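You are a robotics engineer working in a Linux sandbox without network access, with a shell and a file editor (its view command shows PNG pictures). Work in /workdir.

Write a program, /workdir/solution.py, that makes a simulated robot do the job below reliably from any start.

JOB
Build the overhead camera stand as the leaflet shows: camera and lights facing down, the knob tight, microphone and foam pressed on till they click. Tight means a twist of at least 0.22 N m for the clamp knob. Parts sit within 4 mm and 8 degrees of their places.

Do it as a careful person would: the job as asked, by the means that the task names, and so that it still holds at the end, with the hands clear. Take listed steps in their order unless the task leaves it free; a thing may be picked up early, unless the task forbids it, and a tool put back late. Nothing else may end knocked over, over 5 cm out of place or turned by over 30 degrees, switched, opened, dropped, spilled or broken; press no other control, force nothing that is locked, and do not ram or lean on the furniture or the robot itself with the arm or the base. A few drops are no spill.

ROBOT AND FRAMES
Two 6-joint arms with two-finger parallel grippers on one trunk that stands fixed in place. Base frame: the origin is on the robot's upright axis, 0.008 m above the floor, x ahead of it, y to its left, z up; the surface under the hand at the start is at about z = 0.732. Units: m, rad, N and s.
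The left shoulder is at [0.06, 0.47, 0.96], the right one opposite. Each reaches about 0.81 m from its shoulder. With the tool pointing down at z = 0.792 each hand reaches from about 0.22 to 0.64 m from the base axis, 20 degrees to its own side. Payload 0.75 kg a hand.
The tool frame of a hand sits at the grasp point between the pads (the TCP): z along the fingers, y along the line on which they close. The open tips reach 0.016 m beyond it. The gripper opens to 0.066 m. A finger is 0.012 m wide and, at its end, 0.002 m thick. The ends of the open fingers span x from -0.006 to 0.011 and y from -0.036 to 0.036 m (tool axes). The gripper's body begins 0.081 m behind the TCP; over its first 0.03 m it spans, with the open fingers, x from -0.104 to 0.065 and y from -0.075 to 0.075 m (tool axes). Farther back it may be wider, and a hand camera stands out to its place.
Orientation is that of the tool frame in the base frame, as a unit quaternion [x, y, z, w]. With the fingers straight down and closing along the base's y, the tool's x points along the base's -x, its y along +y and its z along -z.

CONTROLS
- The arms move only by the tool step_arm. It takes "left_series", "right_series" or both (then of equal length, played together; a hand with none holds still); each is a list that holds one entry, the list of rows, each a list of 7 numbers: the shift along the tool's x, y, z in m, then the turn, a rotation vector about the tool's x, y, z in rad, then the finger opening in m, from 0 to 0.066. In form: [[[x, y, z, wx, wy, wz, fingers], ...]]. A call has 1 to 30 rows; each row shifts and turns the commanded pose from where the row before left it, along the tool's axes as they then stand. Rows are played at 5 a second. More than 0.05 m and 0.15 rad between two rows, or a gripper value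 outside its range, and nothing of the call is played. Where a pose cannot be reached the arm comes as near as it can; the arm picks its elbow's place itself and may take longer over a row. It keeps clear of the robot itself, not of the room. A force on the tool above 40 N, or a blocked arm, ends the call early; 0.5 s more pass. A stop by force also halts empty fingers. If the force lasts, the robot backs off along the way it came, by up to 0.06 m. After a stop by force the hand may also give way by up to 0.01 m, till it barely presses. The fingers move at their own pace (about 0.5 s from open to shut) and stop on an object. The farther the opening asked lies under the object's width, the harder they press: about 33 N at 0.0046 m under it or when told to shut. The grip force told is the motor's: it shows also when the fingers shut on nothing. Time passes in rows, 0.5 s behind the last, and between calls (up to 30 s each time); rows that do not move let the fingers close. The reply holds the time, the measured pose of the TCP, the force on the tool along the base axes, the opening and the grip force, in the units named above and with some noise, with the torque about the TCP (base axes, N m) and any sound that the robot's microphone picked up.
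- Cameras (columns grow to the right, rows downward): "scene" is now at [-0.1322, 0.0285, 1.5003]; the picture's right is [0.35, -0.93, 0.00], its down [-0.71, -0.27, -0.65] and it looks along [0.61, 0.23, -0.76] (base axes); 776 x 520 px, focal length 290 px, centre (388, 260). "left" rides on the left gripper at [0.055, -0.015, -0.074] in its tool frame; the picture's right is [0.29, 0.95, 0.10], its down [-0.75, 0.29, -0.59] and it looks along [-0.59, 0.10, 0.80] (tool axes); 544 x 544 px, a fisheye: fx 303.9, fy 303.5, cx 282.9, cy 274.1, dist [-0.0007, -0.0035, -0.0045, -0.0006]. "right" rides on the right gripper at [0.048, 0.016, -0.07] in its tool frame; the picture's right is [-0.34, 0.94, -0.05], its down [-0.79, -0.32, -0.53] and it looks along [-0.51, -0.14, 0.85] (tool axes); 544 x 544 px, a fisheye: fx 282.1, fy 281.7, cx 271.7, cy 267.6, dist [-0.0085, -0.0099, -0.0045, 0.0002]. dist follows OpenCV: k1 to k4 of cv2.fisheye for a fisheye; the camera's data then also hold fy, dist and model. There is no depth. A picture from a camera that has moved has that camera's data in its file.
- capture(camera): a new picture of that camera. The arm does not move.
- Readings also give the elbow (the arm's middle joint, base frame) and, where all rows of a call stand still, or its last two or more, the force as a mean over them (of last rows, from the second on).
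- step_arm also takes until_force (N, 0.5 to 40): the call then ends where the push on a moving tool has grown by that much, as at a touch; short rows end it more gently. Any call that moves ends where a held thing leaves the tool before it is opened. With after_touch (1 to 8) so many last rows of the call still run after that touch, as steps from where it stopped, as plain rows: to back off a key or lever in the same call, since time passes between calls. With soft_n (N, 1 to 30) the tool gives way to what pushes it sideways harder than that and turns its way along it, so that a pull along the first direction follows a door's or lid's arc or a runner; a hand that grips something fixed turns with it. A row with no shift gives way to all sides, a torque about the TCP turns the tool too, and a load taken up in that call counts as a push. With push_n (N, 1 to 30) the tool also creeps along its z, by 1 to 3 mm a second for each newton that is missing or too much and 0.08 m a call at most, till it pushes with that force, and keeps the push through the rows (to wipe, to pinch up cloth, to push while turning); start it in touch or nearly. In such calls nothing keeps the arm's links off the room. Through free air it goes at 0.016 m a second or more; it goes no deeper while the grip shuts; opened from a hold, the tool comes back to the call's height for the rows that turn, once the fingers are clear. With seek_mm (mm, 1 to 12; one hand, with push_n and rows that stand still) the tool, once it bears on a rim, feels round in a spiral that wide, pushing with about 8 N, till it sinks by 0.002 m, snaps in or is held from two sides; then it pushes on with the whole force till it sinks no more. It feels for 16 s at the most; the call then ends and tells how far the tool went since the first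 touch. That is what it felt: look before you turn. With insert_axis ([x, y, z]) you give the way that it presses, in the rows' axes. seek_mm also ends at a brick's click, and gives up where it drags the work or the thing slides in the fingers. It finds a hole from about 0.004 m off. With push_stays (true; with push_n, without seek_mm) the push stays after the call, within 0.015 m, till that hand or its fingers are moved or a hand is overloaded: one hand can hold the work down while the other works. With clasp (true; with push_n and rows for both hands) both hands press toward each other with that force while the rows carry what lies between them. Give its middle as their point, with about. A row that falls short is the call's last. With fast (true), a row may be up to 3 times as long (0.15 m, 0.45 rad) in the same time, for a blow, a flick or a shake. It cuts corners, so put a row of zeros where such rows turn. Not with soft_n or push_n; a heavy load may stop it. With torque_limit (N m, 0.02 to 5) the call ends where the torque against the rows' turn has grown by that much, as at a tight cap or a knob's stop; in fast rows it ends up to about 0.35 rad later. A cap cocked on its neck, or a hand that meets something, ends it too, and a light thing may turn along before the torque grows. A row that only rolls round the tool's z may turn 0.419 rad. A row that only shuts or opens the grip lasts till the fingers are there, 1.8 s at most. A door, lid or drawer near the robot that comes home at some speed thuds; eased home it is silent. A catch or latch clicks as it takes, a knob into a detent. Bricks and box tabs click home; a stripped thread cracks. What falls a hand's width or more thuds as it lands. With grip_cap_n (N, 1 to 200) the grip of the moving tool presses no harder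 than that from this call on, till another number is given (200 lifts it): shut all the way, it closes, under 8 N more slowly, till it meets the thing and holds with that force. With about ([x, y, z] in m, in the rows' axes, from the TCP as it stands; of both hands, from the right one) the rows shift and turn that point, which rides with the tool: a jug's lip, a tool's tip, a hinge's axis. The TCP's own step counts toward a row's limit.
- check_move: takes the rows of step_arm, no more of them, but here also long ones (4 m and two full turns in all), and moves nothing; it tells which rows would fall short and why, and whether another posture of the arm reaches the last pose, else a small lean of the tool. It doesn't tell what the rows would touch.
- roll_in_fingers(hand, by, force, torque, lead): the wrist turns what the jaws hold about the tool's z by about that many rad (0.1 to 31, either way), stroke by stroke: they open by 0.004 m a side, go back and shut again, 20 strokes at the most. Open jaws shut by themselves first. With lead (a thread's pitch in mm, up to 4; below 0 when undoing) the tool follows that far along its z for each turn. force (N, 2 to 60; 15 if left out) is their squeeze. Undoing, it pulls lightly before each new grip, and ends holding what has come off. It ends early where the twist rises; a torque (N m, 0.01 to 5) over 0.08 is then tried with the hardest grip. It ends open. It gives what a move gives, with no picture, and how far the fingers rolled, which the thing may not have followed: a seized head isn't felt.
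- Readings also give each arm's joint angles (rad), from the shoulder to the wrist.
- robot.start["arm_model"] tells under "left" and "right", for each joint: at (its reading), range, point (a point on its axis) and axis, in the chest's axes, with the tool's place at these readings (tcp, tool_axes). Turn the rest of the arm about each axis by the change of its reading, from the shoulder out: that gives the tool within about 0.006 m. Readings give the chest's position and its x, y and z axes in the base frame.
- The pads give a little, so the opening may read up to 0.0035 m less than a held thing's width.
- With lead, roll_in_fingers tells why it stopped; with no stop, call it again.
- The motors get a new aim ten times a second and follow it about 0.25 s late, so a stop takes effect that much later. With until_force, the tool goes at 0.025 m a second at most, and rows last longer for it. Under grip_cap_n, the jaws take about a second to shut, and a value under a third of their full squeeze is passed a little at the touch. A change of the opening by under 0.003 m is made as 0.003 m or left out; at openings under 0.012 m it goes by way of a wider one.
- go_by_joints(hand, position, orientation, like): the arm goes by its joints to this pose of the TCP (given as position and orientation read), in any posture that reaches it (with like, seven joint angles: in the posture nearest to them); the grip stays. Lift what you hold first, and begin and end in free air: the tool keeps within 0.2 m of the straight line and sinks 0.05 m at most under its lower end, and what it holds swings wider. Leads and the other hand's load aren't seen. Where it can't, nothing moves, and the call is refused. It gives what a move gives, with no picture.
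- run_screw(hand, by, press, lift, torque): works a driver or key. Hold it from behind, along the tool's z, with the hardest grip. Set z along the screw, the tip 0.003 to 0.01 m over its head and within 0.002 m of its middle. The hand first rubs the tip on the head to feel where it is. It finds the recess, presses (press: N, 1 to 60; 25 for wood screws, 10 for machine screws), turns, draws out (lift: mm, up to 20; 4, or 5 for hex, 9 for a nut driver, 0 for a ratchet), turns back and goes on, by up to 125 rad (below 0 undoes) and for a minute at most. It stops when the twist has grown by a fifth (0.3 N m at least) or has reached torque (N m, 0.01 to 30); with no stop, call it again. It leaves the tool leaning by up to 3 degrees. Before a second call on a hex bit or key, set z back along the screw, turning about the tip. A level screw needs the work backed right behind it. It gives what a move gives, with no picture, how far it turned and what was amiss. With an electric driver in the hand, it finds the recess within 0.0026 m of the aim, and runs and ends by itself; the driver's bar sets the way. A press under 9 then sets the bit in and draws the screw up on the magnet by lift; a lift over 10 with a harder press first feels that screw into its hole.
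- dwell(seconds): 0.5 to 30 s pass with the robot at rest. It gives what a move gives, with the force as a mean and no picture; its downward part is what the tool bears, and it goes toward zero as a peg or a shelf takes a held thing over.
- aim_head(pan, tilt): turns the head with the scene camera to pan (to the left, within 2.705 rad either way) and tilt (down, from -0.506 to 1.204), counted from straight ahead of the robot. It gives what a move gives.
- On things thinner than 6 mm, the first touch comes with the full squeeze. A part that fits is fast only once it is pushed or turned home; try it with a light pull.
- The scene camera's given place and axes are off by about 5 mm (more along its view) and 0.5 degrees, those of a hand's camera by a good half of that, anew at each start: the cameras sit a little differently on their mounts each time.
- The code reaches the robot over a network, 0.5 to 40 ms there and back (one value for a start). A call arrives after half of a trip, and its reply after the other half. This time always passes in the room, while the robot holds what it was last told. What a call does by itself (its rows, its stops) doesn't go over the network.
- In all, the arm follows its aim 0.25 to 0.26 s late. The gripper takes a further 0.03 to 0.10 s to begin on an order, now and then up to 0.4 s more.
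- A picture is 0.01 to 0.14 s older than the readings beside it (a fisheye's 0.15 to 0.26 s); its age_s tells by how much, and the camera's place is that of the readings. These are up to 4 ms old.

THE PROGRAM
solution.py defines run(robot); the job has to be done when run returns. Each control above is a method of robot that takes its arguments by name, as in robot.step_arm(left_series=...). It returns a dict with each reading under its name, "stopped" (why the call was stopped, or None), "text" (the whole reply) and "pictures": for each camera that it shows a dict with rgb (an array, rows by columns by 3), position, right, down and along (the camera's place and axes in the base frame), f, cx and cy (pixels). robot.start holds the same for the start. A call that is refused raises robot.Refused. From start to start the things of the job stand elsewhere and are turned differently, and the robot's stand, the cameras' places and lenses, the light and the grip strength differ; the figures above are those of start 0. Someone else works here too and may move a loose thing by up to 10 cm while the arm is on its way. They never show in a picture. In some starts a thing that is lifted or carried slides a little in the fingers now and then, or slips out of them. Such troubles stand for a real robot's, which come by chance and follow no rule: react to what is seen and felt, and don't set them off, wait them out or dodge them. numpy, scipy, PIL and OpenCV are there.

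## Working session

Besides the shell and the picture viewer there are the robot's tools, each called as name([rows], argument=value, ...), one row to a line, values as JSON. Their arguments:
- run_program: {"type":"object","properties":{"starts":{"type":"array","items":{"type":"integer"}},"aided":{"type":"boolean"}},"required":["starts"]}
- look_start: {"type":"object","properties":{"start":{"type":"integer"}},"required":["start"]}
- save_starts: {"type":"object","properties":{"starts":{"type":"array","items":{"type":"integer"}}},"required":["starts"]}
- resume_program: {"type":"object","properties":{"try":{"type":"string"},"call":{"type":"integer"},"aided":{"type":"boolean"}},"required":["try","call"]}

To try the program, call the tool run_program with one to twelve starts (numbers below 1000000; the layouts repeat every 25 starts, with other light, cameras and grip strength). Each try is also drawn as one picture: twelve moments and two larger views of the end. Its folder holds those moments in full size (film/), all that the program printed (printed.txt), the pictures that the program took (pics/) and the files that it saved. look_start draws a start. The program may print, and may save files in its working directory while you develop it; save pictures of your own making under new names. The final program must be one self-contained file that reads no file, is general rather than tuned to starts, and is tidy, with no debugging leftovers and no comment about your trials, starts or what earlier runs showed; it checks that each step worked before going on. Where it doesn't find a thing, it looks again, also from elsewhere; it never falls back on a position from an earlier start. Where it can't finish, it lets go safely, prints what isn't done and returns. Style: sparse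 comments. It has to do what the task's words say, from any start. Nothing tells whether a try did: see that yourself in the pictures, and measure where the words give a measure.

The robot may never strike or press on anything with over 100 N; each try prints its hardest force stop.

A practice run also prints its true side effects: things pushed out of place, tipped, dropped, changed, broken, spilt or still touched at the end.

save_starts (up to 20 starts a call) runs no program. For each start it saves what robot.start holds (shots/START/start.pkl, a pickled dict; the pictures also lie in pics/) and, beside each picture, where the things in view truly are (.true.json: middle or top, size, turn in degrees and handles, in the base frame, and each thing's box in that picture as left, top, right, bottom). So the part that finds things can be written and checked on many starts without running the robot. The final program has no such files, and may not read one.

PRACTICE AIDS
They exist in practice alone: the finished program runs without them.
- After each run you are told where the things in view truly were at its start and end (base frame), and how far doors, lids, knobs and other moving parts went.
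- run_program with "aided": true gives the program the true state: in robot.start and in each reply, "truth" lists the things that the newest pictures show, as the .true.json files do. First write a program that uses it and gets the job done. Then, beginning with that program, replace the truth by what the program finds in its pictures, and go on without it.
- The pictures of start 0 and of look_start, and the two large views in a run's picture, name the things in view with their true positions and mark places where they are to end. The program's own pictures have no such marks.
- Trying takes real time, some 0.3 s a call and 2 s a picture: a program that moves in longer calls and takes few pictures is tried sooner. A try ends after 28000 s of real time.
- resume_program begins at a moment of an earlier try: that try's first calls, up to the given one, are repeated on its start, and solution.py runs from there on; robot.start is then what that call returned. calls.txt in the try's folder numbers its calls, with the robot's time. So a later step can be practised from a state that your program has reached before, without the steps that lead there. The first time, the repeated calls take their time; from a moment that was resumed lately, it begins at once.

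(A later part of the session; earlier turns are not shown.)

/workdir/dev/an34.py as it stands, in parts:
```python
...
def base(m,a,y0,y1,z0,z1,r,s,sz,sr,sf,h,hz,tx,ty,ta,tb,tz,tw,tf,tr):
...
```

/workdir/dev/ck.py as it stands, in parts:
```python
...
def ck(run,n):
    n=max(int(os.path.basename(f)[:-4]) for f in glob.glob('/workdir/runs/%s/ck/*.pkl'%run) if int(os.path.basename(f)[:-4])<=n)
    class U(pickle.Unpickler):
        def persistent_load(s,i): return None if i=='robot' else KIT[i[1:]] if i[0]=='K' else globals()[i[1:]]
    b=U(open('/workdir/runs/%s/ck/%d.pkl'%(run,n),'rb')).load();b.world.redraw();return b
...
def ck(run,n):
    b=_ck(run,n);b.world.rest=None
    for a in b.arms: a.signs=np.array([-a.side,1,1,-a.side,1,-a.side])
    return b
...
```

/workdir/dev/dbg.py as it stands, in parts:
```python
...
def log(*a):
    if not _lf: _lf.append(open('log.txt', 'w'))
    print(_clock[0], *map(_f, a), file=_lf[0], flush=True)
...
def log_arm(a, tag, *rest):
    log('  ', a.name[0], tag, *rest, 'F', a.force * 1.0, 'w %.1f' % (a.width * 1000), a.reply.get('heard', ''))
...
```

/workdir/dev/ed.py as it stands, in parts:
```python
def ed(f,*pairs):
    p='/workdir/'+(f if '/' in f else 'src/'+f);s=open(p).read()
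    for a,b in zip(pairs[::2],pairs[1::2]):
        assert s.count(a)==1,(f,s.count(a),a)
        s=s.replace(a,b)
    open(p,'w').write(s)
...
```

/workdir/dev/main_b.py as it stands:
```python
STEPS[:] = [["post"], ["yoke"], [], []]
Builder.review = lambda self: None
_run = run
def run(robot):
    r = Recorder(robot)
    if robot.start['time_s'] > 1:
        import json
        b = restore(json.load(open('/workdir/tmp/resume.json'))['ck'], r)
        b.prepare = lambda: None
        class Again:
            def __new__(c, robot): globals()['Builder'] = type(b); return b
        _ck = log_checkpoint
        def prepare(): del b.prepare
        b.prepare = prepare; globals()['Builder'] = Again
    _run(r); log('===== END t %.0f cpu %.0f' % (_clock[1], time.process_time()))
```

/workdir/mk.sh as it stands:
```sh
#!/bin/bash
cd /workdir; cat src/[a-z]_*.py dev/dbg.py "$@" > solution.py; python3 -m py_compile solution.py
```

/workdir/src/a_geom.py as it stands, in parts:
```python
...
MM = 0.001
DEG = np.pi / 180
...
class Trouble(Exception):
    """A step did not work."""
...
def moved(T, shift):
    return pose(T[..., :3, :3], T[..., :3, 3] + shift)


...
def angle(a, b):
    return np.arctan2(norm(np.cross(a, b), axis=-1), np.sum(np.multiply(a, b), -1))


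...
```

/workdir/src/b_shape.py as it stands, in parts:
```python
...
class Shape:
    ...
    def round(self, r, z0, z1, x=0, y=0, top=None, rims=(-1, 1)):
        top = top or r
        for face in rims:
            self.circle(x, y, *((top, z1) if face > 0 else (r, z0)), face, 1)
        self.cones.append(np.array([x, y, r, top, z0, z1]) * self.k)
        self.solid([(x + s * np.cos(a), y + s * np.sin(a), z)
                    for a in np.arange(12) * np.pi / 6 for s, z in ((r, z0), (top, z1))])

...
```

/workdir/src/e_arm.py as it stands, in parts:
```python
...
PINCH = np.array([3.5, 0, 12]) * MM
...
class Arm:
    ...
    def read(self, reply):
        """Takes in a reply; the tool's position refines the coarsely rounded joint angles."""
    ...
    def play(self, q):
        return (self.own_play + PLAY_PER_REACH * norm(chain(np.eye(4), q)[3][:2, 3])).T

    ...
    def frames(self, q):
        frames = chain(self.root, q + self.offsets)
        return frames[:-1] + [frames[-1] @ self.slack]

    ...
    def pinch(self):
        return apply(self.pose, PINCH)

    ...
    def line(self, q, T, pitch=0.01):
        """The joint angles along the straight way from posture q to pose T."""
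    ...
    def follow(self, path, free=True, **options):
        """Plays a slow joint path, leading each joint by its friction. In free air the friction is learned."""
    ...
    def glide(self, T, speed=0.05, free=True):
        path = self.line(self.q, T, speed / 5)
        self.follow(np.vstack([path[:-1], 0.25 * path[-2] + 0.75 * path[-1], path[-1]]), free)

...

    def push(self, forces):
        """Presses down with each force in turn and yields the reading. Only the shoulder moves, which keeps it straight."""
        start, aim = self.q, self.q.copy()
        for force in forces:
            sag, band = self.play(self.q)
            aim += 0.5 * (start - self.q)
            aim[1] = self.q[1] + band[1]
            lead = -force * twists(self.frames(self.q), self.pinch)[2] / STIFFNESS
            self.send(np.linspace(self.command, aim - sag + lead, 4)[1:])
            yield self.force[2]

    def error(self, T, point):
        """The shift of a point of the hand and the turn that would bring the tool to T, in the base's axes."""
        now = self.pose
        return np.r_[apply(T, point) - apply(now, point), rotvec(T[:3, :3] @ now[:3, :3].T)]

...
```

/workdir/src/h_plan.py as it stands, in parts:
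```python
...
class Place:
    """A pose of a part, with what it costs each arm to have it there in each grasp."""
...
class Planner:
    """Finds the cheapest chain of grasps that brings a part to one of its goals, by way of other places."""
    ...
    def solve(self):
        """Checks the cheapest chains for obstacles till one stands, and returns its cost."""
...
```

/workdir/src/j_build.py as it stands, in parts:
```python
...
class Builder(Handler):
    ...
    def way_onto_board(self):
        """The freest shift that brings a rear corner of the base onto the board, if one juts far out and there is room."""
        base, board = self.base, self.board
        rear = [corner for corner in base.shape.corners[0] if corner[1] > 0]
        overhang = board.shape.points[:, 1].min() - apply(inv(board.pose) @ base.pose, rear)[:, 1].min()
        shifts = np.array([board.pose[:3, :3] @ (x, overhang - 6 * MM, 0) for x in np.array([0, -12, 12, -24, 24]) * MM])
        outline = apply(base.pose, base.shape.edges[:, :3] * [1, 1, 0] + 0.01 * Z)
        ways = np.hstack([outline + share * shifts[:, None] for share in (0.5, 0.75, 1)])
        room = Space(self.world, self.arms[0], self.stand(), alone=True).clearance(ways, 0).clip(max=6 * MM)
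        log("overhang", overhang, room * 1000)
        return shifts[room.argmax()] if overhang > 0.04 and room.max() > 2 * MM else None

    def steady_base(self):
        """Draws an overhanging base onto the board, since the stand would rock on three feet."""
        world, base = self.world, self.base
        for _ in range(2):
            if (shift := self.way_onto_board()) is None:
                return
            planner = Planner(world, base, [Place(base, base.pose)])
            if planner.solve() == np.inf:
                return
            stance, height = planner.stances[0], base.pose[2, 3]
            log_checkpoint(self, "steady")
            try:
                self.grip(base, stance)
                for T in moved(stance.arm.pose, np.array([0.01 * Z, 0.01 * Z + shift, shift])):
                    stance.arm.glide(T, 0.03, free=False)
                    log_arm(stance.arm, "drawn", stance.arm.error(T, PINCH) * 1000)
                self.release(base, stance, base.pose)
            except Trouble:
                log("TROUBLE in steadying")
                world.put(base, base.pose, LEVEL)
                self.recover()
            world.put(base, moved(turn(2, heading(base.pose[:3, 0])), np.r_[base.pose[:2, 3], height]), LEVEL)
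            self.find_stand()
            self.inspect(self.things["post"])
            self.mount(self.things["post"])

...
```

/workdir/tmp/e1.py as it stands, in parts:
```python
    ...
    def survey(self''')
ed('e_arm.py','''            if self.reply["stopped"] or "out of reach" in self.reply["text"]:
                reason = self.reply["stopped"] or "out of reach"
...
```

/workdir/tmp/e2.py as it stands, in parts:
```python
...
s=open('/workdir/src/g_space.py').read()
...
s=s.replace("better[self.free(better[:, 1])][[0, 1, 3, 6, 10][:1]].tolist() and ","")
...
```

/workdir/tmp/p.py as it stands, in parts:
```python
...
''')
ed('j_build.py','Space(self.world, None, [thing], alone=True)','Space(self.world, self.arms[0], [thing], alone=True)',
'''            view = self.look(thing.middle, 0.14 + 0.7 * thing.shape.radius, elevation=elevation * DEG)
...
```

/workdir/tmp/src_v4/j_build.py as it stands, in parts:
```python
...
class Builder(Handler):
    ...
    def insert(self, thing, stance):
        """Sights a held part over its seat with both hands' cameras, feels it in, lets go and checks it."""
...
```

View /workdir/tmp/a.png

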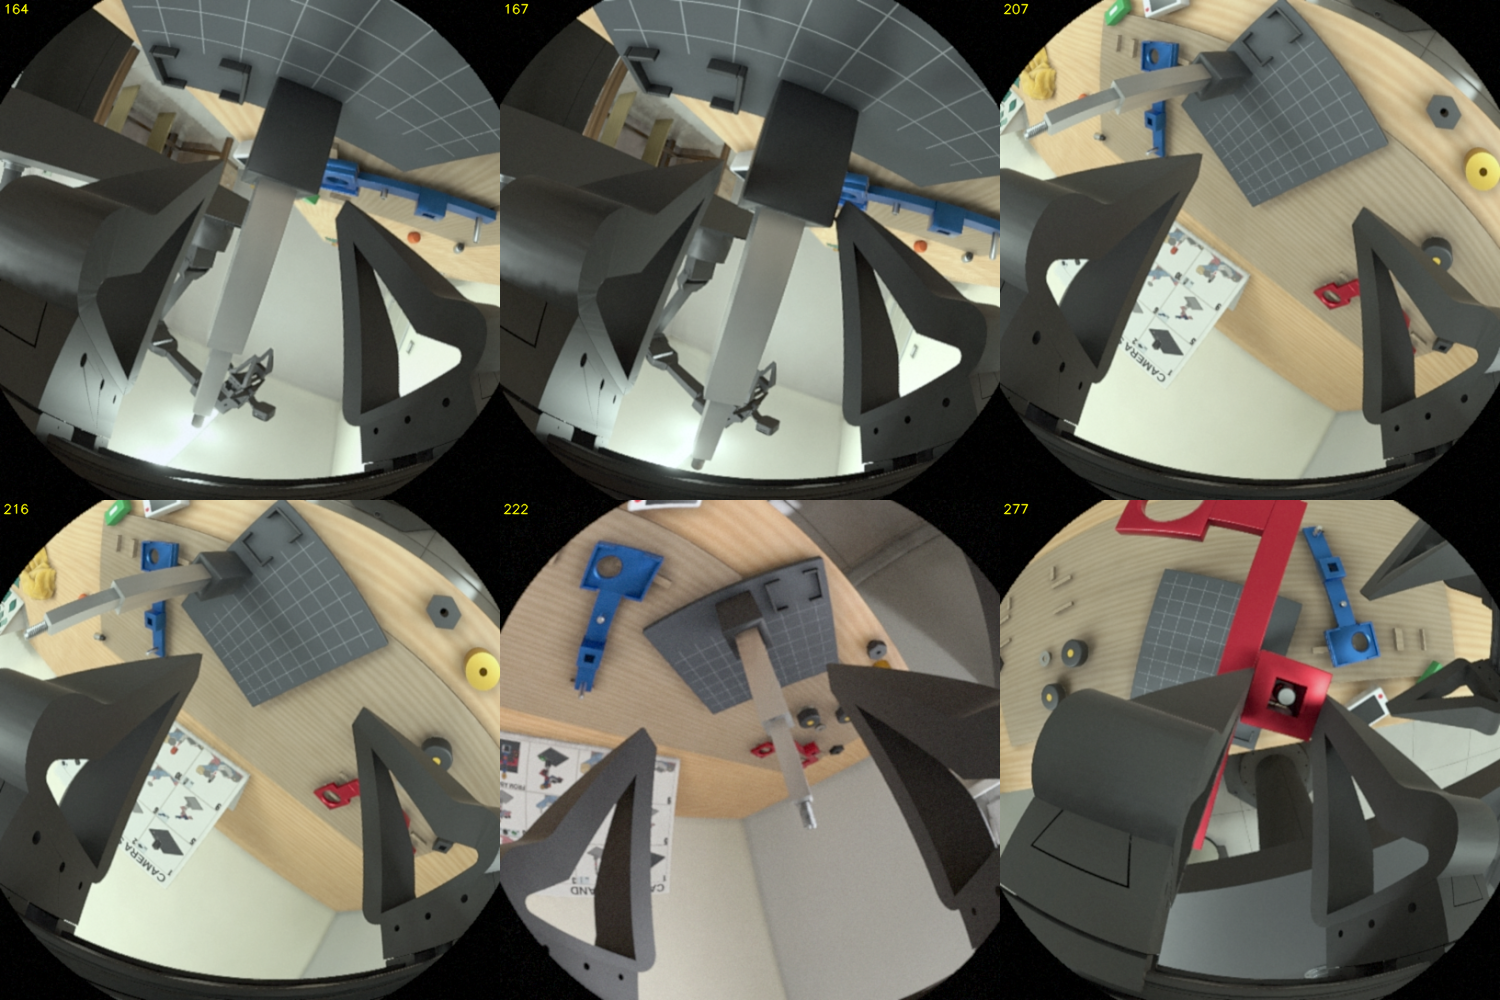

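```bash
cd /workdir && python3 - <<'E'
import sys; sys.path.insert(0,'dev')
from ed import ed
ed('j_build.py',
'[Place(base, base.pose)])','[Place(base, moved(base.pose, shift))])',
'(x, overhang - 6 * MM, 0)','(x, overhang, 0)',
'''                for T in moved(stance.arm.pose, np.array([0.01 * Z, 0.01 * Z + shift, shift])):
                    stance.arm.glide(T, 0.03, free=False)
                    log_arm(stance.arm, "drawn", stance.arm.error(T, PINCH) * 1000)
''','''                stance.arm.drag(shift)
''',
'''            except Trouble:
                log("TROUBLE in steadying")
''','''            except Trouble:
                log("TROUBLE in steadying", __import__("sys").exception())
''')
ed('e_arm.py',
'''    def push(self, forces):
''','''    def drag(self, shift):
        """Raises one side of a held thing a little, if the arm bears it, and draws it along."""
        start, foot = self.pose, self.pinch[2]
        aims = self.line(self.q, moved(start, 0.03 * Z), 2.5 * MM)
        for stride in zip(aims, aims[1:]):
            self.follow(np.array(stride), free=False)
            log_arm(self, "drawn", self.error(start, PINCH) * 1000)
            if self.pinch[2] > foot + 4 * MM:
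                break
        else:
            raise Trouble(f"the {self.held.name} is too heavy")
        self.follow(self.line(stride[1], moved(self.frames(stride[1])[-1], shift), 5 * MM), free=False)
        log_arm(self, "drawn", self.error(start, PINCH) * 1000)
        self.follow(np.linspace(self.command + self.play(self.q)[0], self.q, 8), free=False)
        log_arm(self, "drawn", self.error(start, PINCH) * 1000)

    def push(self, forces):
''')
E
./mk.sh dev/main_b.py
cat > dev/an87.py <<'E'
exec(open('/workdir/dev/ck.py').read())
def show(st): return [(s.arm.name[0], s.T[:3, 3].round(2).tolist(), "l%.0f" % (angle((s.T @ s.grasp.T)[:3, 2], -Z) / DEG), round(float(s.cost), 1),s.q.round(2)) for s in st]
for r in('064_start251','064_start226','062_start226'):
    b=ck(r,170);sh=b.way_onto_board();print(sh*1000)
    p=Planner(b.world,b.base,[Place(b.base,moved(b.base.pose,sh))]);print(p.solve(),show(p.stances))
E
timeout 170 python3 dev/an87.py
```

```text
[66.88 -8.78  0.06]
12.231980323791504 [('r', [0.42, -0.02, 0.76], 'l60', 4.2, array([ 0.87,  0.66,  1.89, -0.3 , -0.45,  0.21])), ('r', [0.49, -0.03, 0.76], 'l60', 8.0, array([ 0.74,  0.74,  1.7 , -0.65, -0.39,  0.49]))]
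[66.86 -8.49 -0.  ]
12.199138641357422 [('r', [0.42, -0.02, 0.76], 'l60', 4.3, array([ 0.87,  0.65,  1.89, -0.3 , -0.45,  0.22])), ('r', [0.49, -0.03, 0.76], 'l60', 7.9, array([ 0.74,  0.73,  1.7 , -0.66, -0.39,  0.5 ]))]
[65.69 -8.35  0.05]
12.563121795654297 [('r', [0.42, -0.02, 0.76], 'l60', 4.2, array([ 0.87,  0.65,  1.89, -0.31, -0.45,  0.23])), ('r', [0.49, -0.03, 0.76], 'l60', 8.4, array([ 0.74,  0.73,  1.7 , -0.66, -0.39,  0.5 ]))]
```

```bash
cd /workdir && python3 - <<'E'
import sys; sys.path.insert(0,'dev')
from ed import ed
ed('e_arm.py',
'''        self.follow(self.line(stride[1], moved(self.frames(stride[1])[-1], shift), 5 * MM), free=False)
''','''        self.follow(self.line(stride[1], moved(self.frames(stride[1])[-1], shift), 4 * MM), free=False, until_force=25)
''')
E
./mk.sh dev/main_b.py
```

```text
(no output)
```

run_program(starts=[226,251])

```text
start 226: the program ran to its end; ended at 423 s after 285 calls; force stops 0; side effects: none; picture: runs/066_start226/film.png
truly, at the start (base frame, m): stand base middle [0.455, 0.028, 0.789], turned 146.0 degrees; post middle [0.625, 0.028, 0.766], turned -36.0 degrees; lamp yoke middle [0.645, 0.285, 0.774], turned 71.0 degrees; spacer block middle [0.603, 0.391, 0.764], turned -67.0 degrees; boom middle [0.494, -0.14, 0.779], turned -89.0 degrees; washer middle [0.55, 0.261, 0.765], turned 80.0 degrees; counterweight middle [0.39, 0.239, 0.758], turned 79.0 degrees; camera middle [0.342, -0.145, 0.763], turned -68.0 degrees; puck light middle [0.528, 0.197, 0.77], turned 54.0 degrees; puck light middle [0.489, 0.257, 0.77], turned 109.0 degrees; spare battery middle [0.356, -0.26, 0.764], turned -50.0 degrees; clamp knob middle [0.368, 0.18, 0.759], turned -30.0 degrees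; microphone middle [0.628, -0.346, 0.765], turned 105.0 degrees; foam windshield middle [0.552, -0.414, 0.761], turned 165.0 degrees; camera stand board middle [0.554, 0.035, 0.757], turned -98.0 degrees
truly, at the end (base frame, m): stand base middle [0.504, 0.018, 0.789], turned 148.0 degrees; post middle [0.473, -0.031, 0.874], turned -122.0 degrees; lamp yoke middle [0.494, 0.002, 0.919], turned 148.0 degrees; spacer block middle [0.603, 0.391, 0.764], turned -67.0 degrees; boom middle [0.494, -0.14, 0.779], turned -89.0 degrees; washer middle [0.55, 0.261, 0.765], turned 80.0 degrees; counterweight middle [0.39, 0.239, 0.758], turned 79.0 degrees; camera middle [0.342, -0.145, 0.763], turned -68.0 degrees; puck light middle [0.528, 0.197, 0.77], turned 54.0 degrees; puck light middle [0.489, 0.257, 0.77], turned 109.0 degrees; spare battery middle [0.355, -0.26, 0.764], turned -50.0 degrees; clamp knob middle [0.368, 0.18, 0.759], turned -30.0 degrees; microphone middle [0.627, -0.346, 0.765], turned -176.0 degrees; foam windshield middle [0.552, -0.414, 0.761], turned 165.0 degrees
The stand is built.

start 251: the program ran to its end; ended at 448 s after 301 calls; force stops 0; side effects: none; picture: runs/066_start251/film.png
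truly, at the start (base frame, m): stand base middle [0.455, 0.027, 0.789], turned 146.0 degrees; post middle [0.625, 0.028, 0.766], turned -36.0 degrees; lamp yoke middle [0.645, 0.285, 0.774], turned 71.0 degrees; spacer block middle [0.603, 0.391, 0.764], turned -67.0 degrees; boom middle [0.494, -0.14, 0.779], turned -89.0 degrees; washer middle [0.55, 0.261, 0.765], turned 79.0 degrees; counterweight middle [0.39, 0.239, 0.758], turned 79.0 degrees; camera middle [0.342, -0.145, 0.763], turned -68.0 degrees; puck light middle [0.528, 0.197, 0.77], turned 54.0 degrees; puck light middle [0.489, 0.257, 0.77], turned 109.0 degrees; spare battery middle [0.356, -0.26, 0.764], turned -50.0 degrees; clamp knob middle [0.369, 0.18, 0.759], turned -30.0 degrees; microphone middle [0.628, -0.346, 0.765], turned 105.0 degrees; foam windshield middle [0.552, -0.414, 0.761], turned 165.0 degrees; camera stand board middle [0.554, 0.035, 0.757], turned -98.0 degrees
truly, at the end (base frame, m): stand base middle [0.506, 0.02, 0.789], turned 148.0 degrees; post middle [0.475, -0.029, 0.874], turned -122.0 degrees; lamp yoke middle [0.496, 0.004, 0.919], turned 148.0 degrees; spacer block middle [0.603, 0.391, 0.764], turned -67.0 degrees; boom middle [0.494, -0.14, 0.779], turned -89.0 degrees; washer middle [0.55, 0.261, 0.765], turned 79.0 degrees; counterweight middle [0.39, 0.239, 0.758], turned 79.0 degrees; camera middle [0.342, -0.145, 0.763], turned -68.0 degrees; puck light middle [0.528, 0.197, 0.77], turned 54.0 degrees; puck light middle [0.489, 0.257, 0.77], turned 109.0 degrees; spare battery middle [0.355, -0.26, 0.764], turned -50.0 degrees; clamp knob middle [0.369, 0.18, 0.759], turned -30.0 degrees; microphone middle [0.627, -0.347, 0.765], turned -176.0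 degrees; foam windshield middle [0.552, -0.414, 0.761], turned 165.0 degrees
The stand is built.
```

```bash
cd /workdir && cp tmp/final_v14.py solution.py; for r in runs/066*; do echo $r; grep -E "overhang|drawn|TROUBLE|misfit|at part|closed|base recog|EVENT" $r/log.txt | uniq | cut -c1-140 | tail -n +8; done
```

```text
runs/066_start226
160   misfit post 0.2 -0.9 1.2
160 overhang 0.06853 [6.0 6.0 6.0 6.0 0.3]
172    r at part [-0.1 0.1 1.0 0.7 -1.6 -5.7] F [-2.4 -3.7 1.8] w 49.0 
174    r closed 35.39 F [-2.1 -1.6 0.4] w 35.7 
175    r drawn [0.2 -0.1 0.1 1.4 1.4 -1.1] F [2.7 2.6 -3.2] w 35.7 
176    r drawn [0.4 0.1 0.0 3.2 -0.6 0.5] F [5.6 6.5 -7.4] w 35.7 
177    r drawn [1.2 0.6 0.1 6.7 -3.1 -0.2] F [5.5 7.0 -7.9] w 35.7 
178    r drawn [1.6 0.9 -0.1 10.2 -6.9 0.9] F [4.3 5.7 -8.8] w 35.7 
179    r drawn [2.9 2.4 -0.3 13.8 -11.6 0.9] F [4.9 6.7 -8.8] w 35.7 
180    r drawn [3.3 2.9 -0.4 16.8 -18.3 2.6] F [4.9 7.1 -10.3] w 35.7 
181    r drawn [4.2 3.8 -0.8 20.0 -21.4 2.1] F [4.2 6.5 -12.2] w 35.7 
182    r drawn [4.5 4.2 -0.9 23.1 -23.7 2.1] F [3.1 6.0 -12.2] w 35.7 
183    r drawn [5.2 5.4 -1.0 27.6 -25.7 1.2] F [4.2 5.8 -13.5] w 35.7 
184    r drawn [5.7 5.7 -1.3 31.3 -28.7 0.5] F [3.3 5.3 -13.4] w 35.7 
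185    r drawn [6.2 6.6 -2.7 41.6 -34.7 -1.0] F [3.4 3.8 -14.0] w 35.7 
186    r drawn [6.4 6.9 -3.2 44.8 -37.5 -0.3] F [2.2 3.3 -14.8] w 35.7 
187    r drawn [6.5 7.3 -4.0 47.3 -40.1 0.4] F [3.8 5.2 -15.1] w 35.7 
188    r drawn [-52.6 7.3 -11.2 37.7 -23.8 -25.1] F [-6.2 -4.4 -5.7] w 35.7 
189    r drawn [-51.2 10.4 -1.8 49.1 -41.2 -21.4] F [4.3 4.4 -2.7] w 35.7 
199     see 96 l base recognise foot 9 ok 0.74 n856 s0 [1.3 -1.8 -0.1 1.2 -1.6 11.5]
209   misfit post 0.2 -0.3 0.6
209 overhang 0.01772 [6.0 6.0 6.0 6.0 -1.8]
219   misfit yoke 355.4 -145.4 78.4
230    l at part [0.6 -0.2 -0.4 6.7 -2.2 2.0] F [0.8 0.5 1.5] w 40.0 
231    l closed 26.37 F [-0.3 0.7 4.1] w 25.5 
279   misfit yoke 0.5 -0.1 1.4
runs/066_start251
166   misfit post 0.4 -0.7 0.7
166 overhang 0.06809 [6.0 6.0 6.0 6.0 -0.6]
182    r at part [0.2 -0.3 -0.4 4.2 3.1 -7.4] F [-1.100 0.200 -0.100] w 49.0 
184    r closed 35.45 F [-0.300 -0.900 -0.500] w 35.6 
185    r drawn [0.1 -0.0 0.1 2.2 -0.0 3.5] F [2.3 3.4 -5.0] w 35.6 
186    r drawn [0.7 0.6 -0.2 5.8 -5.9 3.0] F [3.1 5.0 -8.0] w 35.6 
187    r drawn [0.7 0.9 -0.4 5.4 -9.5 2.6] F [3.8 5.7 -9.3] w 35.6 
188    r drawn [1.3 1.4 -0.7 8.6 -16.3 4.4] F [3.7 6.0 -9.2] w 35.6 
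189    r drawn [1.7 1.9 -1.1 10.3 -20.1 6.2] F [4.2 6.2 -11.6] w 35.6 
190    r drawn [2.0 2.2 -1.3 12.7 -24.8 9.0] F [3.4 6.3 -11.6] w 35.6 
191    r drawn [2.6 3.1 -1.3 17.9 -28.1 7.3] F [3.4 6.4 -13.2] w 35.6 
192    r drawn [3.2 3.7 -1.9 22.9 -29.1 6.1] F [3.3 6.7 -13.9] w 35.6 
193    r drawn [3.4 4.4 -2.8 26.4 -30.9 6.8] F [3.4 6.4 -14.1] w 35.6 
194    r drawn [4.0 5.0 -4.0 28.3 -33.9 5.8] F [3.8 6.2 -13.8] w 35.6 
195    r drawn [-52.2 6.9 -7.8 23.7 -27.8 -16.1] F [-6.1 -3.8 -4.9] w 35.6 
196    r drawn [-53.2 8.5 -3.0 27.9 -30.2 -12.8] F [3.0 1.6 -1.8] w 35.6 
206     see 95 l base recognise foot 9 ok 0.76 n826 s0 [1.2 -1.3 -0.2 0.5 -1.3 21.3]
222   misfit post 0.3 -0.2 0.6
222 overhang 0.01513 [6.0 6.0 6.0 6.0 0.0]
230   misfit yoke 354.1 -146.1 77.4
243    l at part [1.0 -0.8 1.8 -2.5 -7.4 3.1] F [-3.5 1.8 2.1] w 40.0 
244    l closed 26.4 F [-2.1 0.2 2.2] w 25.9 
295   misfit yoke 1.7 0.5 2.2
```

```bash
cd /workdir && ls src && grep -n "def steady_base" -A75 src/j_build.py && grep -n "def drag" -A40 src/e_arm.py
```

```text
a_geom.py
b_shape.py
c_parts.py
d_view.py
e_arm.py
f_world.py
g_space.py
h_plan.py
i_find.py
j_build.py
432:    def steady_base(self):
433-        """Draws an overhanging base onto the board, since the stand would rock on three feet."""
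434-        world, base = self.world, self.base
435-        for _ in range(2):
436-            if (shift := self.way_onto_board()) is None:
437-                return
438-            planner = Planner(world, base, [Place(base, moved(base.pose, shift))])
439-            if planner.solve() == np.inf:
440-                return
441-            stance, height = planner.stances[0], base.pose[2, 3]
442-            log_checkpoint(self, "steady")
443-            try:
444-                self.grip(base, stance)
445-                stance.arm.drag(shift)
446-                self.release(base, stance, base.pose)
447-            except Trouble:
448-                log("TROUBLE in steadying", __import__("sys").exception())
449-                world.put(base, base.pose, LEVEL)
450-                self.recover()
451-            world.put(base, moved(turn(2, heading(base.pose[:3, 0])), np.r_[base.pose[:2, 3], height]), LEVEL)
452-            self.find_stand()
453-            self.inspect(self.things["post"])
454-            self.mount(self.things["post"])
455-
456-    def clear_front(self):
457-        """Takes parts out of the gap between the robot and the stand, before the yoke and the boom narrow it."""
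458-        yoke, boom = self.things["yoke"], self.things["boom"]
459-        overhang = np.vstack([apply(self.seat(part), part.shape.edges[:, :3]) for part in (yoke, boom)])
460-
461-        def width_at(point):
462-            return norm((overhang - point)[:, :2], axis=1).min() - depth_in([DECK], point[None])[0]
463-
464-        for thing in 2 * [part for part in self.parts if part is not yoke and part.parent is None]:
465-            try:
466-                if thing.known and width_at(thing.middle) < 0.15 and self.examine(thing):
467-                    log_checkpoint(self, "clear " + thing.name)
468-                    places = [place for place in self.stops(thing, thing.rests) if width_at(place.T[:3, 3]) > 0.3]
469-                    planner = Planner(self.world, thing, places)
470-                    if planner.solve() < np.inf:
471-                        self.grip(thing, planner.stances[0])
472-                        self.lift(thing, planner.stances[0].hover)
473-                        self.put_aside(thing, places)
474-            except Trouble:
475-                log("TROUBLE in clearing")
476-                self.recover()
477-                self.withdraw()
478-
479-    def plan_strokes(self):
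480-        """The arm, grasp and headings with which the knob turns the farthest in one go."""
481-        best, centre = (0, None), pose(p=self.knob.pose[:3, 3])
482-        for arm, lean in itertools.product(self.arms, np.arange(-60, 61, 10) * DEG):
483-            grasp = pose(p=14 * MM * self.world.scale * Z) @ turn(1, lean) @ DOWN @ pose(p=-PINCH)
484-            yaws = np.arange(6.3, -6.3, -0.1)
485-            tools = centre @ turn(2, yaws) @ grasp
486-            q = arm.postures(moved(tools, 0.012 * Z))[:, 0]
487-            good = (strain(q) < 4) & (Space(self.world, arm, [self.knob], alone=True).around_hand(tools, WIDEST) > 3 * MM)
488-            good[1:] &= abs(np.diff(q, axis=0)).max(1) < 0.25
489-            for run in np.split(np.arange(len(yaws)), np.flatnonzero(~good)):
490-                if len(run) > 5 and (worth := len(run) / (1 + 0.4 * strain(q[run[1:]]).mean() + abs(lean))) > best[0]:
491-                    best = worth, (arm, grasp, yaws[run[1:]], q[run[1:]])
492-        if not best[0]:
493-            raise Trouble("no hand can turn the knob")
494-        log("strokes", best[1][0].name, angle(best[1][1][:3, 2], -Z) / DEG, len(best[1][2]))
495-        return best[1]
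496-
497-    def stroke(self, arm, grasp, yaws, torques):
498-        """Grips the knob, turns it through the headings and tells whether it has come tight."""
499-        world, knob, post = self.world, self.knob, self.carrier(self.knob)
500-
501-        def aim(yaw, height=0.0):
502-            return pose(swing(Z, post.pose[:3, 2]), knob.pose[:3, 3] + height * Z) @ turn(2, yaw) @ grasp
503-
504-        view = world.capture(arm)
505-        self.unsettle()
506-        seen = self.sight_stand(view, knob) + [self.track(view, knob, knob.pose @ spins(24)[:4])]
507-        if True not in seen or not self.seated(knob):
197:    def drag(self, shift):
198-        """Raises one side of a held thing a little, if the arm bears it, and draws it along."""
199-        start, foot = self.pose, self.pinch[2]
200-        aims = self.line(self.q, moved(start, 0.03 * Z), 2.5 * MM)
201-        for stride in zip(aims, aims[1:]):
202-            self.follow(np.array(stride), free=False)
203-            log_arm(self, "drawn", self.error(start, PINCH) * 1000)
204-            if self.pinch[2] > foot + 4 * MM:
205-                break
206-        else:
207-            raise Trouble(f"the {self.held.name} is too heavy")
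208-        self.follow(self.line(stride[1], moved(self.frames(stride[1])[-1], shift), 4 * MM), free=False, until_force=25)
209-        log_arm(self, "drawn", self.error(start, PINCH) * 1000)
210-        self.follow(np.linspace(self.command + self.play(self.q)[0], self.q, 8), free=False)
211-        log_arm(self, "drawn", self.error(start, PINCH) * 1000)
212-
213-    def push(self, forces):
214-        """Presses down with each force in turn and yields the reading. Only the shoulder moves, which keeps it straight."""
215-        start, aim = self.q, self.q.copy()
216-        for force in forces:
217-            sag, band = self.play(self.q)
218-            aim += 0.5 * (start - self.q)
219-            aim[1] = self.q[1] + band[1]
220-            lead = -force * twists(self.frames(self.q), self.pinch)[2] / STIFFNESS
221-            self.send(np.linspace(self.command, aim - sag + lead, 4)[1:])
222-            yield self.force[2]
223-
224-    def error(self, T, point):
225-        """The shift of a point of the hand and the turn that would bring the tool to T, in the base's axes."""
226-        now = self.pose
227-        return np.r_[apply(T, point) - apply(now, point), rotvec(T[:3, :3] @ now[:3, :3].T)]
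228-
229-    def settle(self, T, point, across, up, twist, tries=8):
230-        """Nudges the fewest and finest joints that bring a point of the hand within the tolerances."""
231-        weight = 1 / np.array([across, across, up, twist, twist, twist])
232-        for _ in range(tries):
233-            error = self.error(T, point) * weight
234-            if max(norm(error[:2]), abs(error[2]), norm(error[3:])) < 1 or self.force[2] > 9:
235-                return self.force[2] <= 9
236-            J = twists(self.frames(self.q), apply(self.pose, point)) * weight[:, None]
237-            choices = []
```

```bash
cd /workdir && grep -n "def way_onto_board" -A22 src/j_build.py && grep -n "steady_base" -B25 -A25 src/j_build.py | sed -n 55,140p; grep -h -E "drawn|side effect|base" runs/066_start226/printed.txt | tail -30
```

```text
420:    def way_onto_board(self):
421-        """The freest shift that brings a rear corner of the base onto the board, if one juts far out and there is room."""
422-        base, board = self.base, self.board
423-        rear = [corner for corner in base.shape.corners[0] if corner[1] > 0]
424-        overhang = board.shape.points[:, 1].min() - apply(inv(board.pose) @ base.pose, rear)[:, 1].min()
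425-        shifts = np.array([board.pose[:3, :3] @ (x, overhang, 0) for x in np.array([0, -12, 12, -24, 24]) * MM])
426-        outline = apply(base.pose, base.shape.edges[:, :3] * [1, 1, 0] + 0.01 * Z)
427-        ways = np.hstack([outline + share * shifts[:, None] for share in (0.5, 0.75, 1)])
428-        room = Space(self.world, self.arms[0], self.stand(), alone=True).clearance(ways, 0).clip(max=6 * MM)
429-        log("overhang", overhang, room * 1000)
430-        return shifts[room.argmax()] if overhang > 0.04 and room.max() > 2 * MM else None
431-
432-    def steady_base(self):
433-        """Draws an overhanging base onto the board, since the stand would rock on three feet."""
434-        world, base = self.world, self.base
435-        for _ in range(2):
436-            if (shift := self.way_onto_board()) is None:
437-                return
438-            planner = Planner(world, base, [Place(base, moved(base.pose, shift))])
439-            if planner.solve() == np.inf:
440-                return
441-            stance, height = planner.stances[0], base.pose[2, 3]
442-            log_checkpoint(self, "steady")
551-        raise Trouble(f"the knob isn't tight: {reason}")
552-
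553-    def review(self):
554-        """Looks over the parts that merely lie in their seats, and marks those as undone that have left them."""
555-        self.withdraw()
556-        for arm in self.arms:
557-            with contextlib.suppress(Trouble):
558-                self.position(arm, self.things["yoke"].middle, 0.22, elevation=35 * DEG)
559-        for thing in map(self.things.get, LOOSE):
560-            self.inspect(thing, self.arms)
561-            if not thing.known or (np.abs(self.misfit(thing)) > [5 * MM, 4 * MM, 8 * DEG]).any():
562-                self.done.remove(thing.name)
563-
564-    def build(self):
565-        """Takes the leaflet's steps in their order."""
566-        sought = self.parts
567-        for steps in (STEPS[:-2], STEPS):
568-            for _ in range(3):
569-                pending = [self.things[name] for step in steps for name in step if name not in self.done]
570-                for thing in pending:
571-                    self.find(sought)
572-                    sought = [part for part in sought if part.known]
573-                    if thing.name == "yoke":
574:                        self.steady_base()
575-                        self.clear_front()
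576-                    self.mount(thing)
577-                    if thing is self.knob:
578-                        self.tighten()
579-                    self.done.append(thing.name)
580-                if pending:
581-                    self.review()
582-            if len(self.done) < sum(map(len, steps)):
583-                raise Trouble("parts keep leaving their seats")
584-
585-    def withdraw(self):
586-        for arm in self.arms * 2:
587-            try:
588-                if arm.held:
589-                    self.put_aside(arm.held)
590-                self.park(arm)
591-            except Trouble:
592-                self.recover()
593-
594-
595-def run(robot):
596-    builder = Builder(robot)
597-    try:
598-        builder.prepare()
599-        builder.build()
```

```bash
cd /workdir && sed -i 's/if self.pinch\[2\] > foot + 4 \* MM:/if self.pinch[2] > foot + 3 * MM:/' src/e_arm.py && rm -rf tmp/src_v15 && cp -r src tmp/src_v15 && python3 dev/final.py /workdir/tmp/final_v15.py && python3 -m py_compile tmp/final_v15.py && grep -nE "open\(|__import__|log" tmp/final_v15.py; diff tmp/final_v14.py tmp/final_v15.py; ./mk.sh dev/main.py; wc -l solution.py tmp/final_v15.py
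```

```text
2477 lines; longest 128 ; over 120: 27
577:        red, green, blue = np.moveaxis(np.log(rgb + 7), 2, 0)
578:        warm, gold, hue, light = red - green, green - blue, red - blue, np.log(rgb.mean(2) + 1)
1289:        cost = 4 * np.log(far / distance) + ((high - elevation) / 0.4) ** 2 + 3 * (unit(point - eyes) @ across) ** 2
1879:        rgb = np.log(view.sample(view.project(apply(inv(view.pose) @ self.board.pose, strip))).clip(1))
492c492
<     "base": Kind(draw_base, "dark", pitch=3, floors=1),
---
>     "base": Kind(draw_base, "dark", grips=[((0, 0, 54), axis, 37.6, 6) for axis in (X, Y)], pitch=3, floors=1),
906a907,919
>     def drag(self, shift):
>         """Raises one side of a held thing a little, if the arm bears it, and draws it along."""
>         start, foot = self.pose, self.pinch[2]
>         aims = self.line(self.q, moved(start, 0.03 * Z), 2.5 * MM)
>         for stride in zip(aims, aims[1:]):
>             self.follow(np.array(stride), free=False)
>             if self.pinch[2] > foot + 3 * MM:
>                 break
>         else:
>             raise Trouble(f"the {self.held.name} is too heavy")
>         self.follow(self.line(stride[1], moved(self.frames(stride[1])[-1], shift), 4 * MM), free=False, until_force=25)
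>         self.follow(np.linspace(self.command + self.play(self.q)[0], self.q, 8), free=False)
> 
1992c2005
<         if self.engaged(thing):
---
>         if thing is self.base or self.engaged(thing):
2289a2303,2335
>     def way_onto_board(self):
>         """The freest shift that brings a rear corner of the base onto the board, if one juts far out and there is room."""
>         base, board = self.base, self.board
>         rear = [corner for corner in base.shape.corners[0] if corner[1] > 0]
>         overhang = board.shape.points[:, 1].min() - apply(inv(board.pose) @ base.pose, rear)[:, 1].min()
>         shifts = np.array([board.pose[:3, :3] @ (x, overhang, 0) for x in np.array([0, -12, 12, -24, 24]) * MM])
>         outline = apply(base.pose, base.shape.edges[:, :3] * [1, 1, 0] + 0.01 * Z)
>         ways = np.hstack([outline + share * shifts[:, None] for share in (0.5, 0.75, 1)])
>         room = Space(self.world, self.arms[0], self.stand(), alone=True).clearance(ways, 0).clip(max=6 * MM)
>         return shifts[room.argmax()] if overhang > 0.04 and room.max() > 2 * MM else None
> 
>     def steady_base(self):
>         """Draws an overhanging base onto the board, since the stand would rock on three feet."""
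>         world, base = self.world, self.base
>         for _ in range(2):
>             if (shift := self.way_onto_board()) is None:
>                 return
>             planner = Planner(world, base, [Place(base, moved(base.pose, shift))])
>             if planner.solve() == np.inf:
>                 return
>             stance, height = planner.stances[0], base.pose[2, 3]
>             try:
>                 self.grip(base, stance)
>                 stance.arm.drag(shift)
>                 self.release(base, stance, base.pose)
>             except Trouble:
>                 world.put(base, base.pose, LEVEL)
>                 self.recover()
>             world.put(base, moved(turn(2, heading(base.pose[:3, 0])), np.r_[base.pose[:2, 3], height]), LEVEL)
>             self.find_stand()
>             self.inspect(self.things["post"])
>             self.mount(self.things["post"])
> 
2400a2447
>                         self.steady_base()
  2593 solution.py
  2477 tmp/final_v15.py
  5070 total
```

run_program(starts=[276,301])

```text
start 276: the program ran to its end; ended at 2735 s after 1744 calls; force stops 0; side effects: none; picture: runs/067_start276/film.png
truly, at the start (base frame, m): stand base middle [0.455, 0.027, 0.789], turned 146.0 degrees; post middle [0.625, 0.028, 0.766], turned -36.0 degrees; lamp yoke middle [0.645, 0.285, 0.774], turned 71.0 degrees; spacer block middle [0.603, 0.391, 0.764], turned -67.0 degrees; boom middle [0.494, -0.14, 0.779], turned -89.0 degrees; washer middle [0.55, 0.261, 0.765], turned 79.0 degrees; counterweight middle [0.39, 0.239, 0.758], turned 79.0 degrees; camera middle [0.342, -0.145, 0.763], turned -68.0 degrees; puck light middle [0.528, 0.197, 0.77], turned 54.0 degrees; puck light middle [0.489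, 0.257, 0.77], turned 109.0 degrees; spare battery middle [0.356, -0.26, 0.764], turned -50.0 degrees; clamp knob middle [0.369, 0.18, 0.759], turned -30.0 degrees; microphone middle [0.628, -0.346, 0.765], turned 105.0 degrees; foam windshield middle [0.552, -0.414, 0.761], turned 165.0 degrees; camera stand board middle [0.554, 0.035, 0.757], turned -98.0 degrees
truly, at the end (base frame, m): stand base middle [0.505, 0.018, 0.789], turned 148.0 degrees; post middle [0.475, -0.031, 0.874], turned -122.0 degrees; lamp yoke middle [0.496, 0.002, 0.92], turned 148.0 degrees; spacer block middle [0.475, -0.031, 0.937], turned -123.0 degrees; boom middle [0.489, -0.009, 0.959], turned 147.0 degrees; washer middle [0.474, -0.031, 0.966], turned 124.0 degrees; counterweight middle [0.446, -0.075, 0.96], turned -10.0 degrees; camera middle [0.526, 0.049, 0.959], turned 148.0 degrees; puck light middle [0.486, 0.093, 0.781], turned 10.0 degrees; puck light middle [0.449, 0.069, 0.92], turned 137.0 degrees; spare battery middle [0.424, -0.001, 0.779], turned 148.0 degrees; clamp knob middle [0.475, -0.03, 0.977], turned 163.0 degrees; microphone middle [0.627, -0.346, 0.765], turned -176.0 degrees; foam windshield middle [0.552, -0.414, 0.761], turned 165.0 degrees
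Stopped: the second light isn't mounted: it can't be found.
Not done: second light, microphone, foam.

start 301: the program ran to its end; ended at 2477 s after 1614 calls; force stops 0; side effects: none; picture: runs/067_start301/film.png
truly, at the start (base frame, m): stand base middle [0.455, 0.028, 0.789], turned 146.0 degrees; post middle [0.625, 0.028, 0.766], turned -36.0 degrees; lamp yoke middle [0.645, 0.285, 0.774], turned 71.0 degrees; spacer block middle [0.603, 0.391, 0.764], turned -67.0 degrees; boom middle [0.494, -0.14, 0.779], turned -89.0 degrees; washer middle [0.55, 0.261, 0.765], turned 80.0 degrees; counterweight middle [0.39, 0.239, 0.758], turned 79.0 degrees; camera middle [0.342, -0.145, 0.763], turned -68.0 degrees; puck light middle [0.528, 0.197, 0.77], turned 54.0 degrees; puck light middle [0.489, 0.257, 0.77], turned 109.0 degrees; spare battery middle [0.356, -0.26, 0.764], turned -50.0 degrees; clamp knob middle [0.368, 0.18, 0.759], turned -30.0 degrees; microphone middle [0.628, -0.346, 0.765], turned 105.0 degrees; foam windshield middle [0.552, -0.414, 0.761], turned 165.0 degrees; camera stand board middle [0.554, 0.035, 0.757], turned -98.0 degrees
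truly, at the end (base frame, m): stand base middle [0.502, 0.022, 0.789], turned 150.0 degrees; post middle [0.473, -0.028, 0.874], turned -120.0 degrees; lamp yoke middle [0.494, 0.006, 0.92], turned 149.0 degrees; spacer block middle [0.474, -0.028, 0.937], turned -121.0 degrees; boom middle [0.487, -0.006, 0.959], turned 148.0 degrees; washer middle [0.473, -0.028, 0.966], turned 166.0 degrees; counterweight middle [0.446, -0.072, 0.96], turned -8.0 degrees; camera middle [0.523, 0.053, 0.959], turned 149.0 degrees; puck light middle [0.446, 0.071, 0.921], turned 84.0 degrees; puck light middle [0.575, -0.005, 0.92], turned 47.0 degrees; spare battery middle [0.422, 0.0, 0.779], turned 150.0 degrees; clamp knob middle [0.474, -0.028, 0.977], turned -27.0 degrees; microphone middle [0.497, 0.011, 0.969], turned 164.0 degrees; foam windshield middle [0.498, 0.011, 0.988], turned -172.0 degrees
The stand is built.
```

```bash
cd /workdir && python3 dev/sum.py '067*' | cut -c1-400; grep -nE "CHECK|checkpoint|TROUBLE|thud|slip" runs/067_start276/printed.txt | cut -c1-200 | tail -70
```

```text
276: post@71 @121x1 stea@186 yoke@237x2 spac@319x2 boom@407 @446x2 wash@517x1 knob@581x1 tigh@637 batt@1045x1 weig@1100x1 came@1160 @1213x1 firs@1276x1 seco@1332 @1373 @1560 END@1744 t 2734 cpu 349
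301: post@71 @104x2 stea@185 yoke@236x2 spac@307x2 boom@393 @431x2 wash@512x1 knob@563x1 tigh@626 batt@1031x1 weig@1093x1 came@1154 @1210x1 firs@1263x1 seco@1327 @1367x1 micr@1459x1[1519 snap] foam@1525x1[1584 snap] END@1614 t 2477 cpu 285
```

View /workdir/runs/067_start276/film.png

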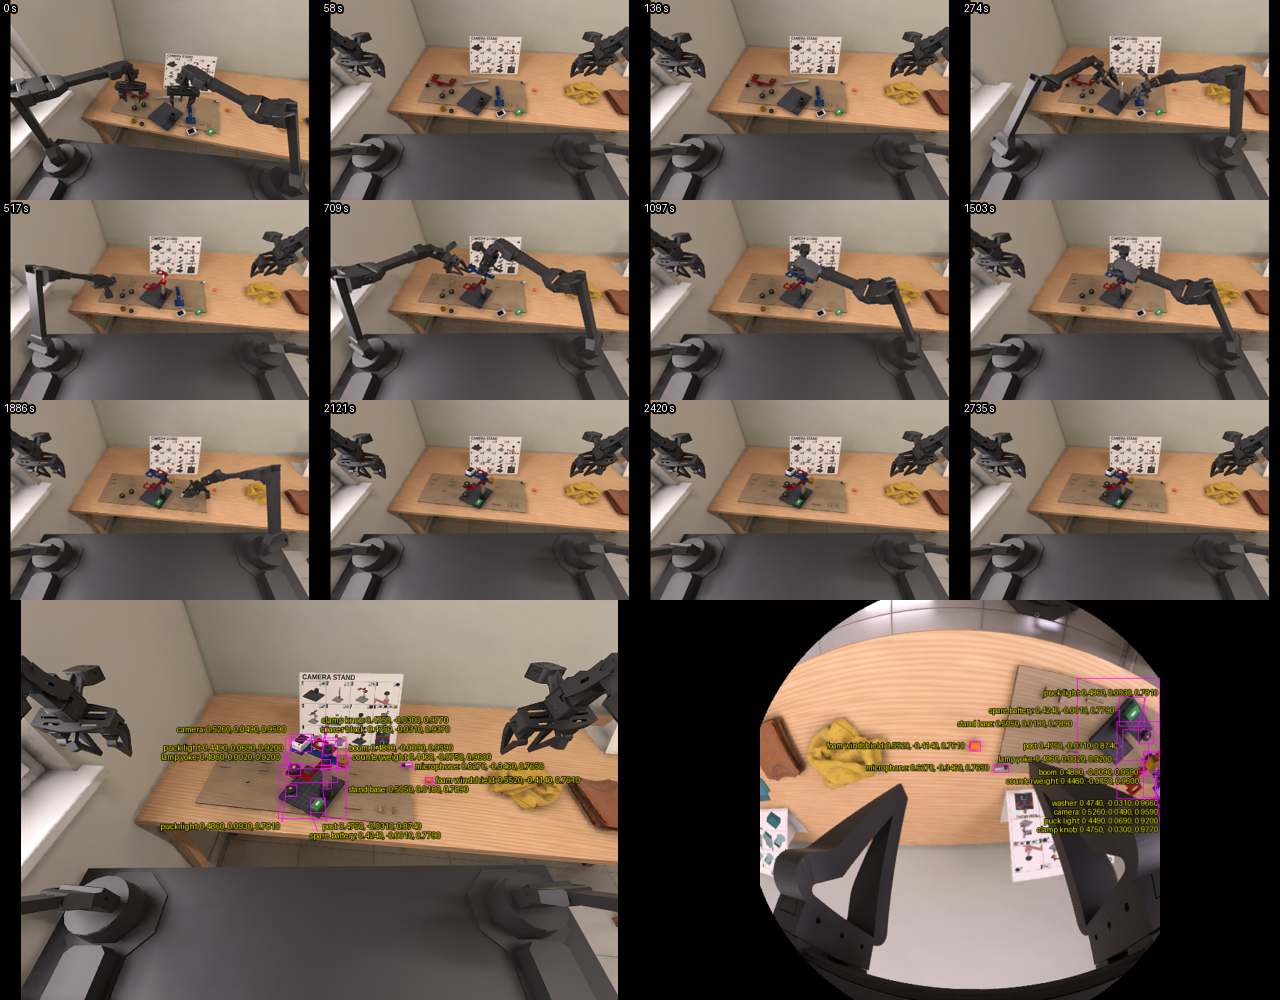

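```bash
cd /workdir && cp tmp/final_v15.py solution.py && n=$(grep -n "second light" runs/067_start276/printed.txt | grep -i -m1 "1332" | cut -d: -f1); echo $n; wc -l runs/067_start276/printed.txt; sed -n "${n:-1},+75p" runs/067_start276/printed.txt | cut -c1-190; tail -12 runs/067_start276/printed.txt | cut -c1-190
```

```text
2 runs/067_start276/printed.txt
Stopped: the second light isn't mounted: it can't be found.
Not done: second light, microphone, foam.
Stopped: the second light isn't mounted: it can't be found.
Not done: second light, microphone, foam.
```

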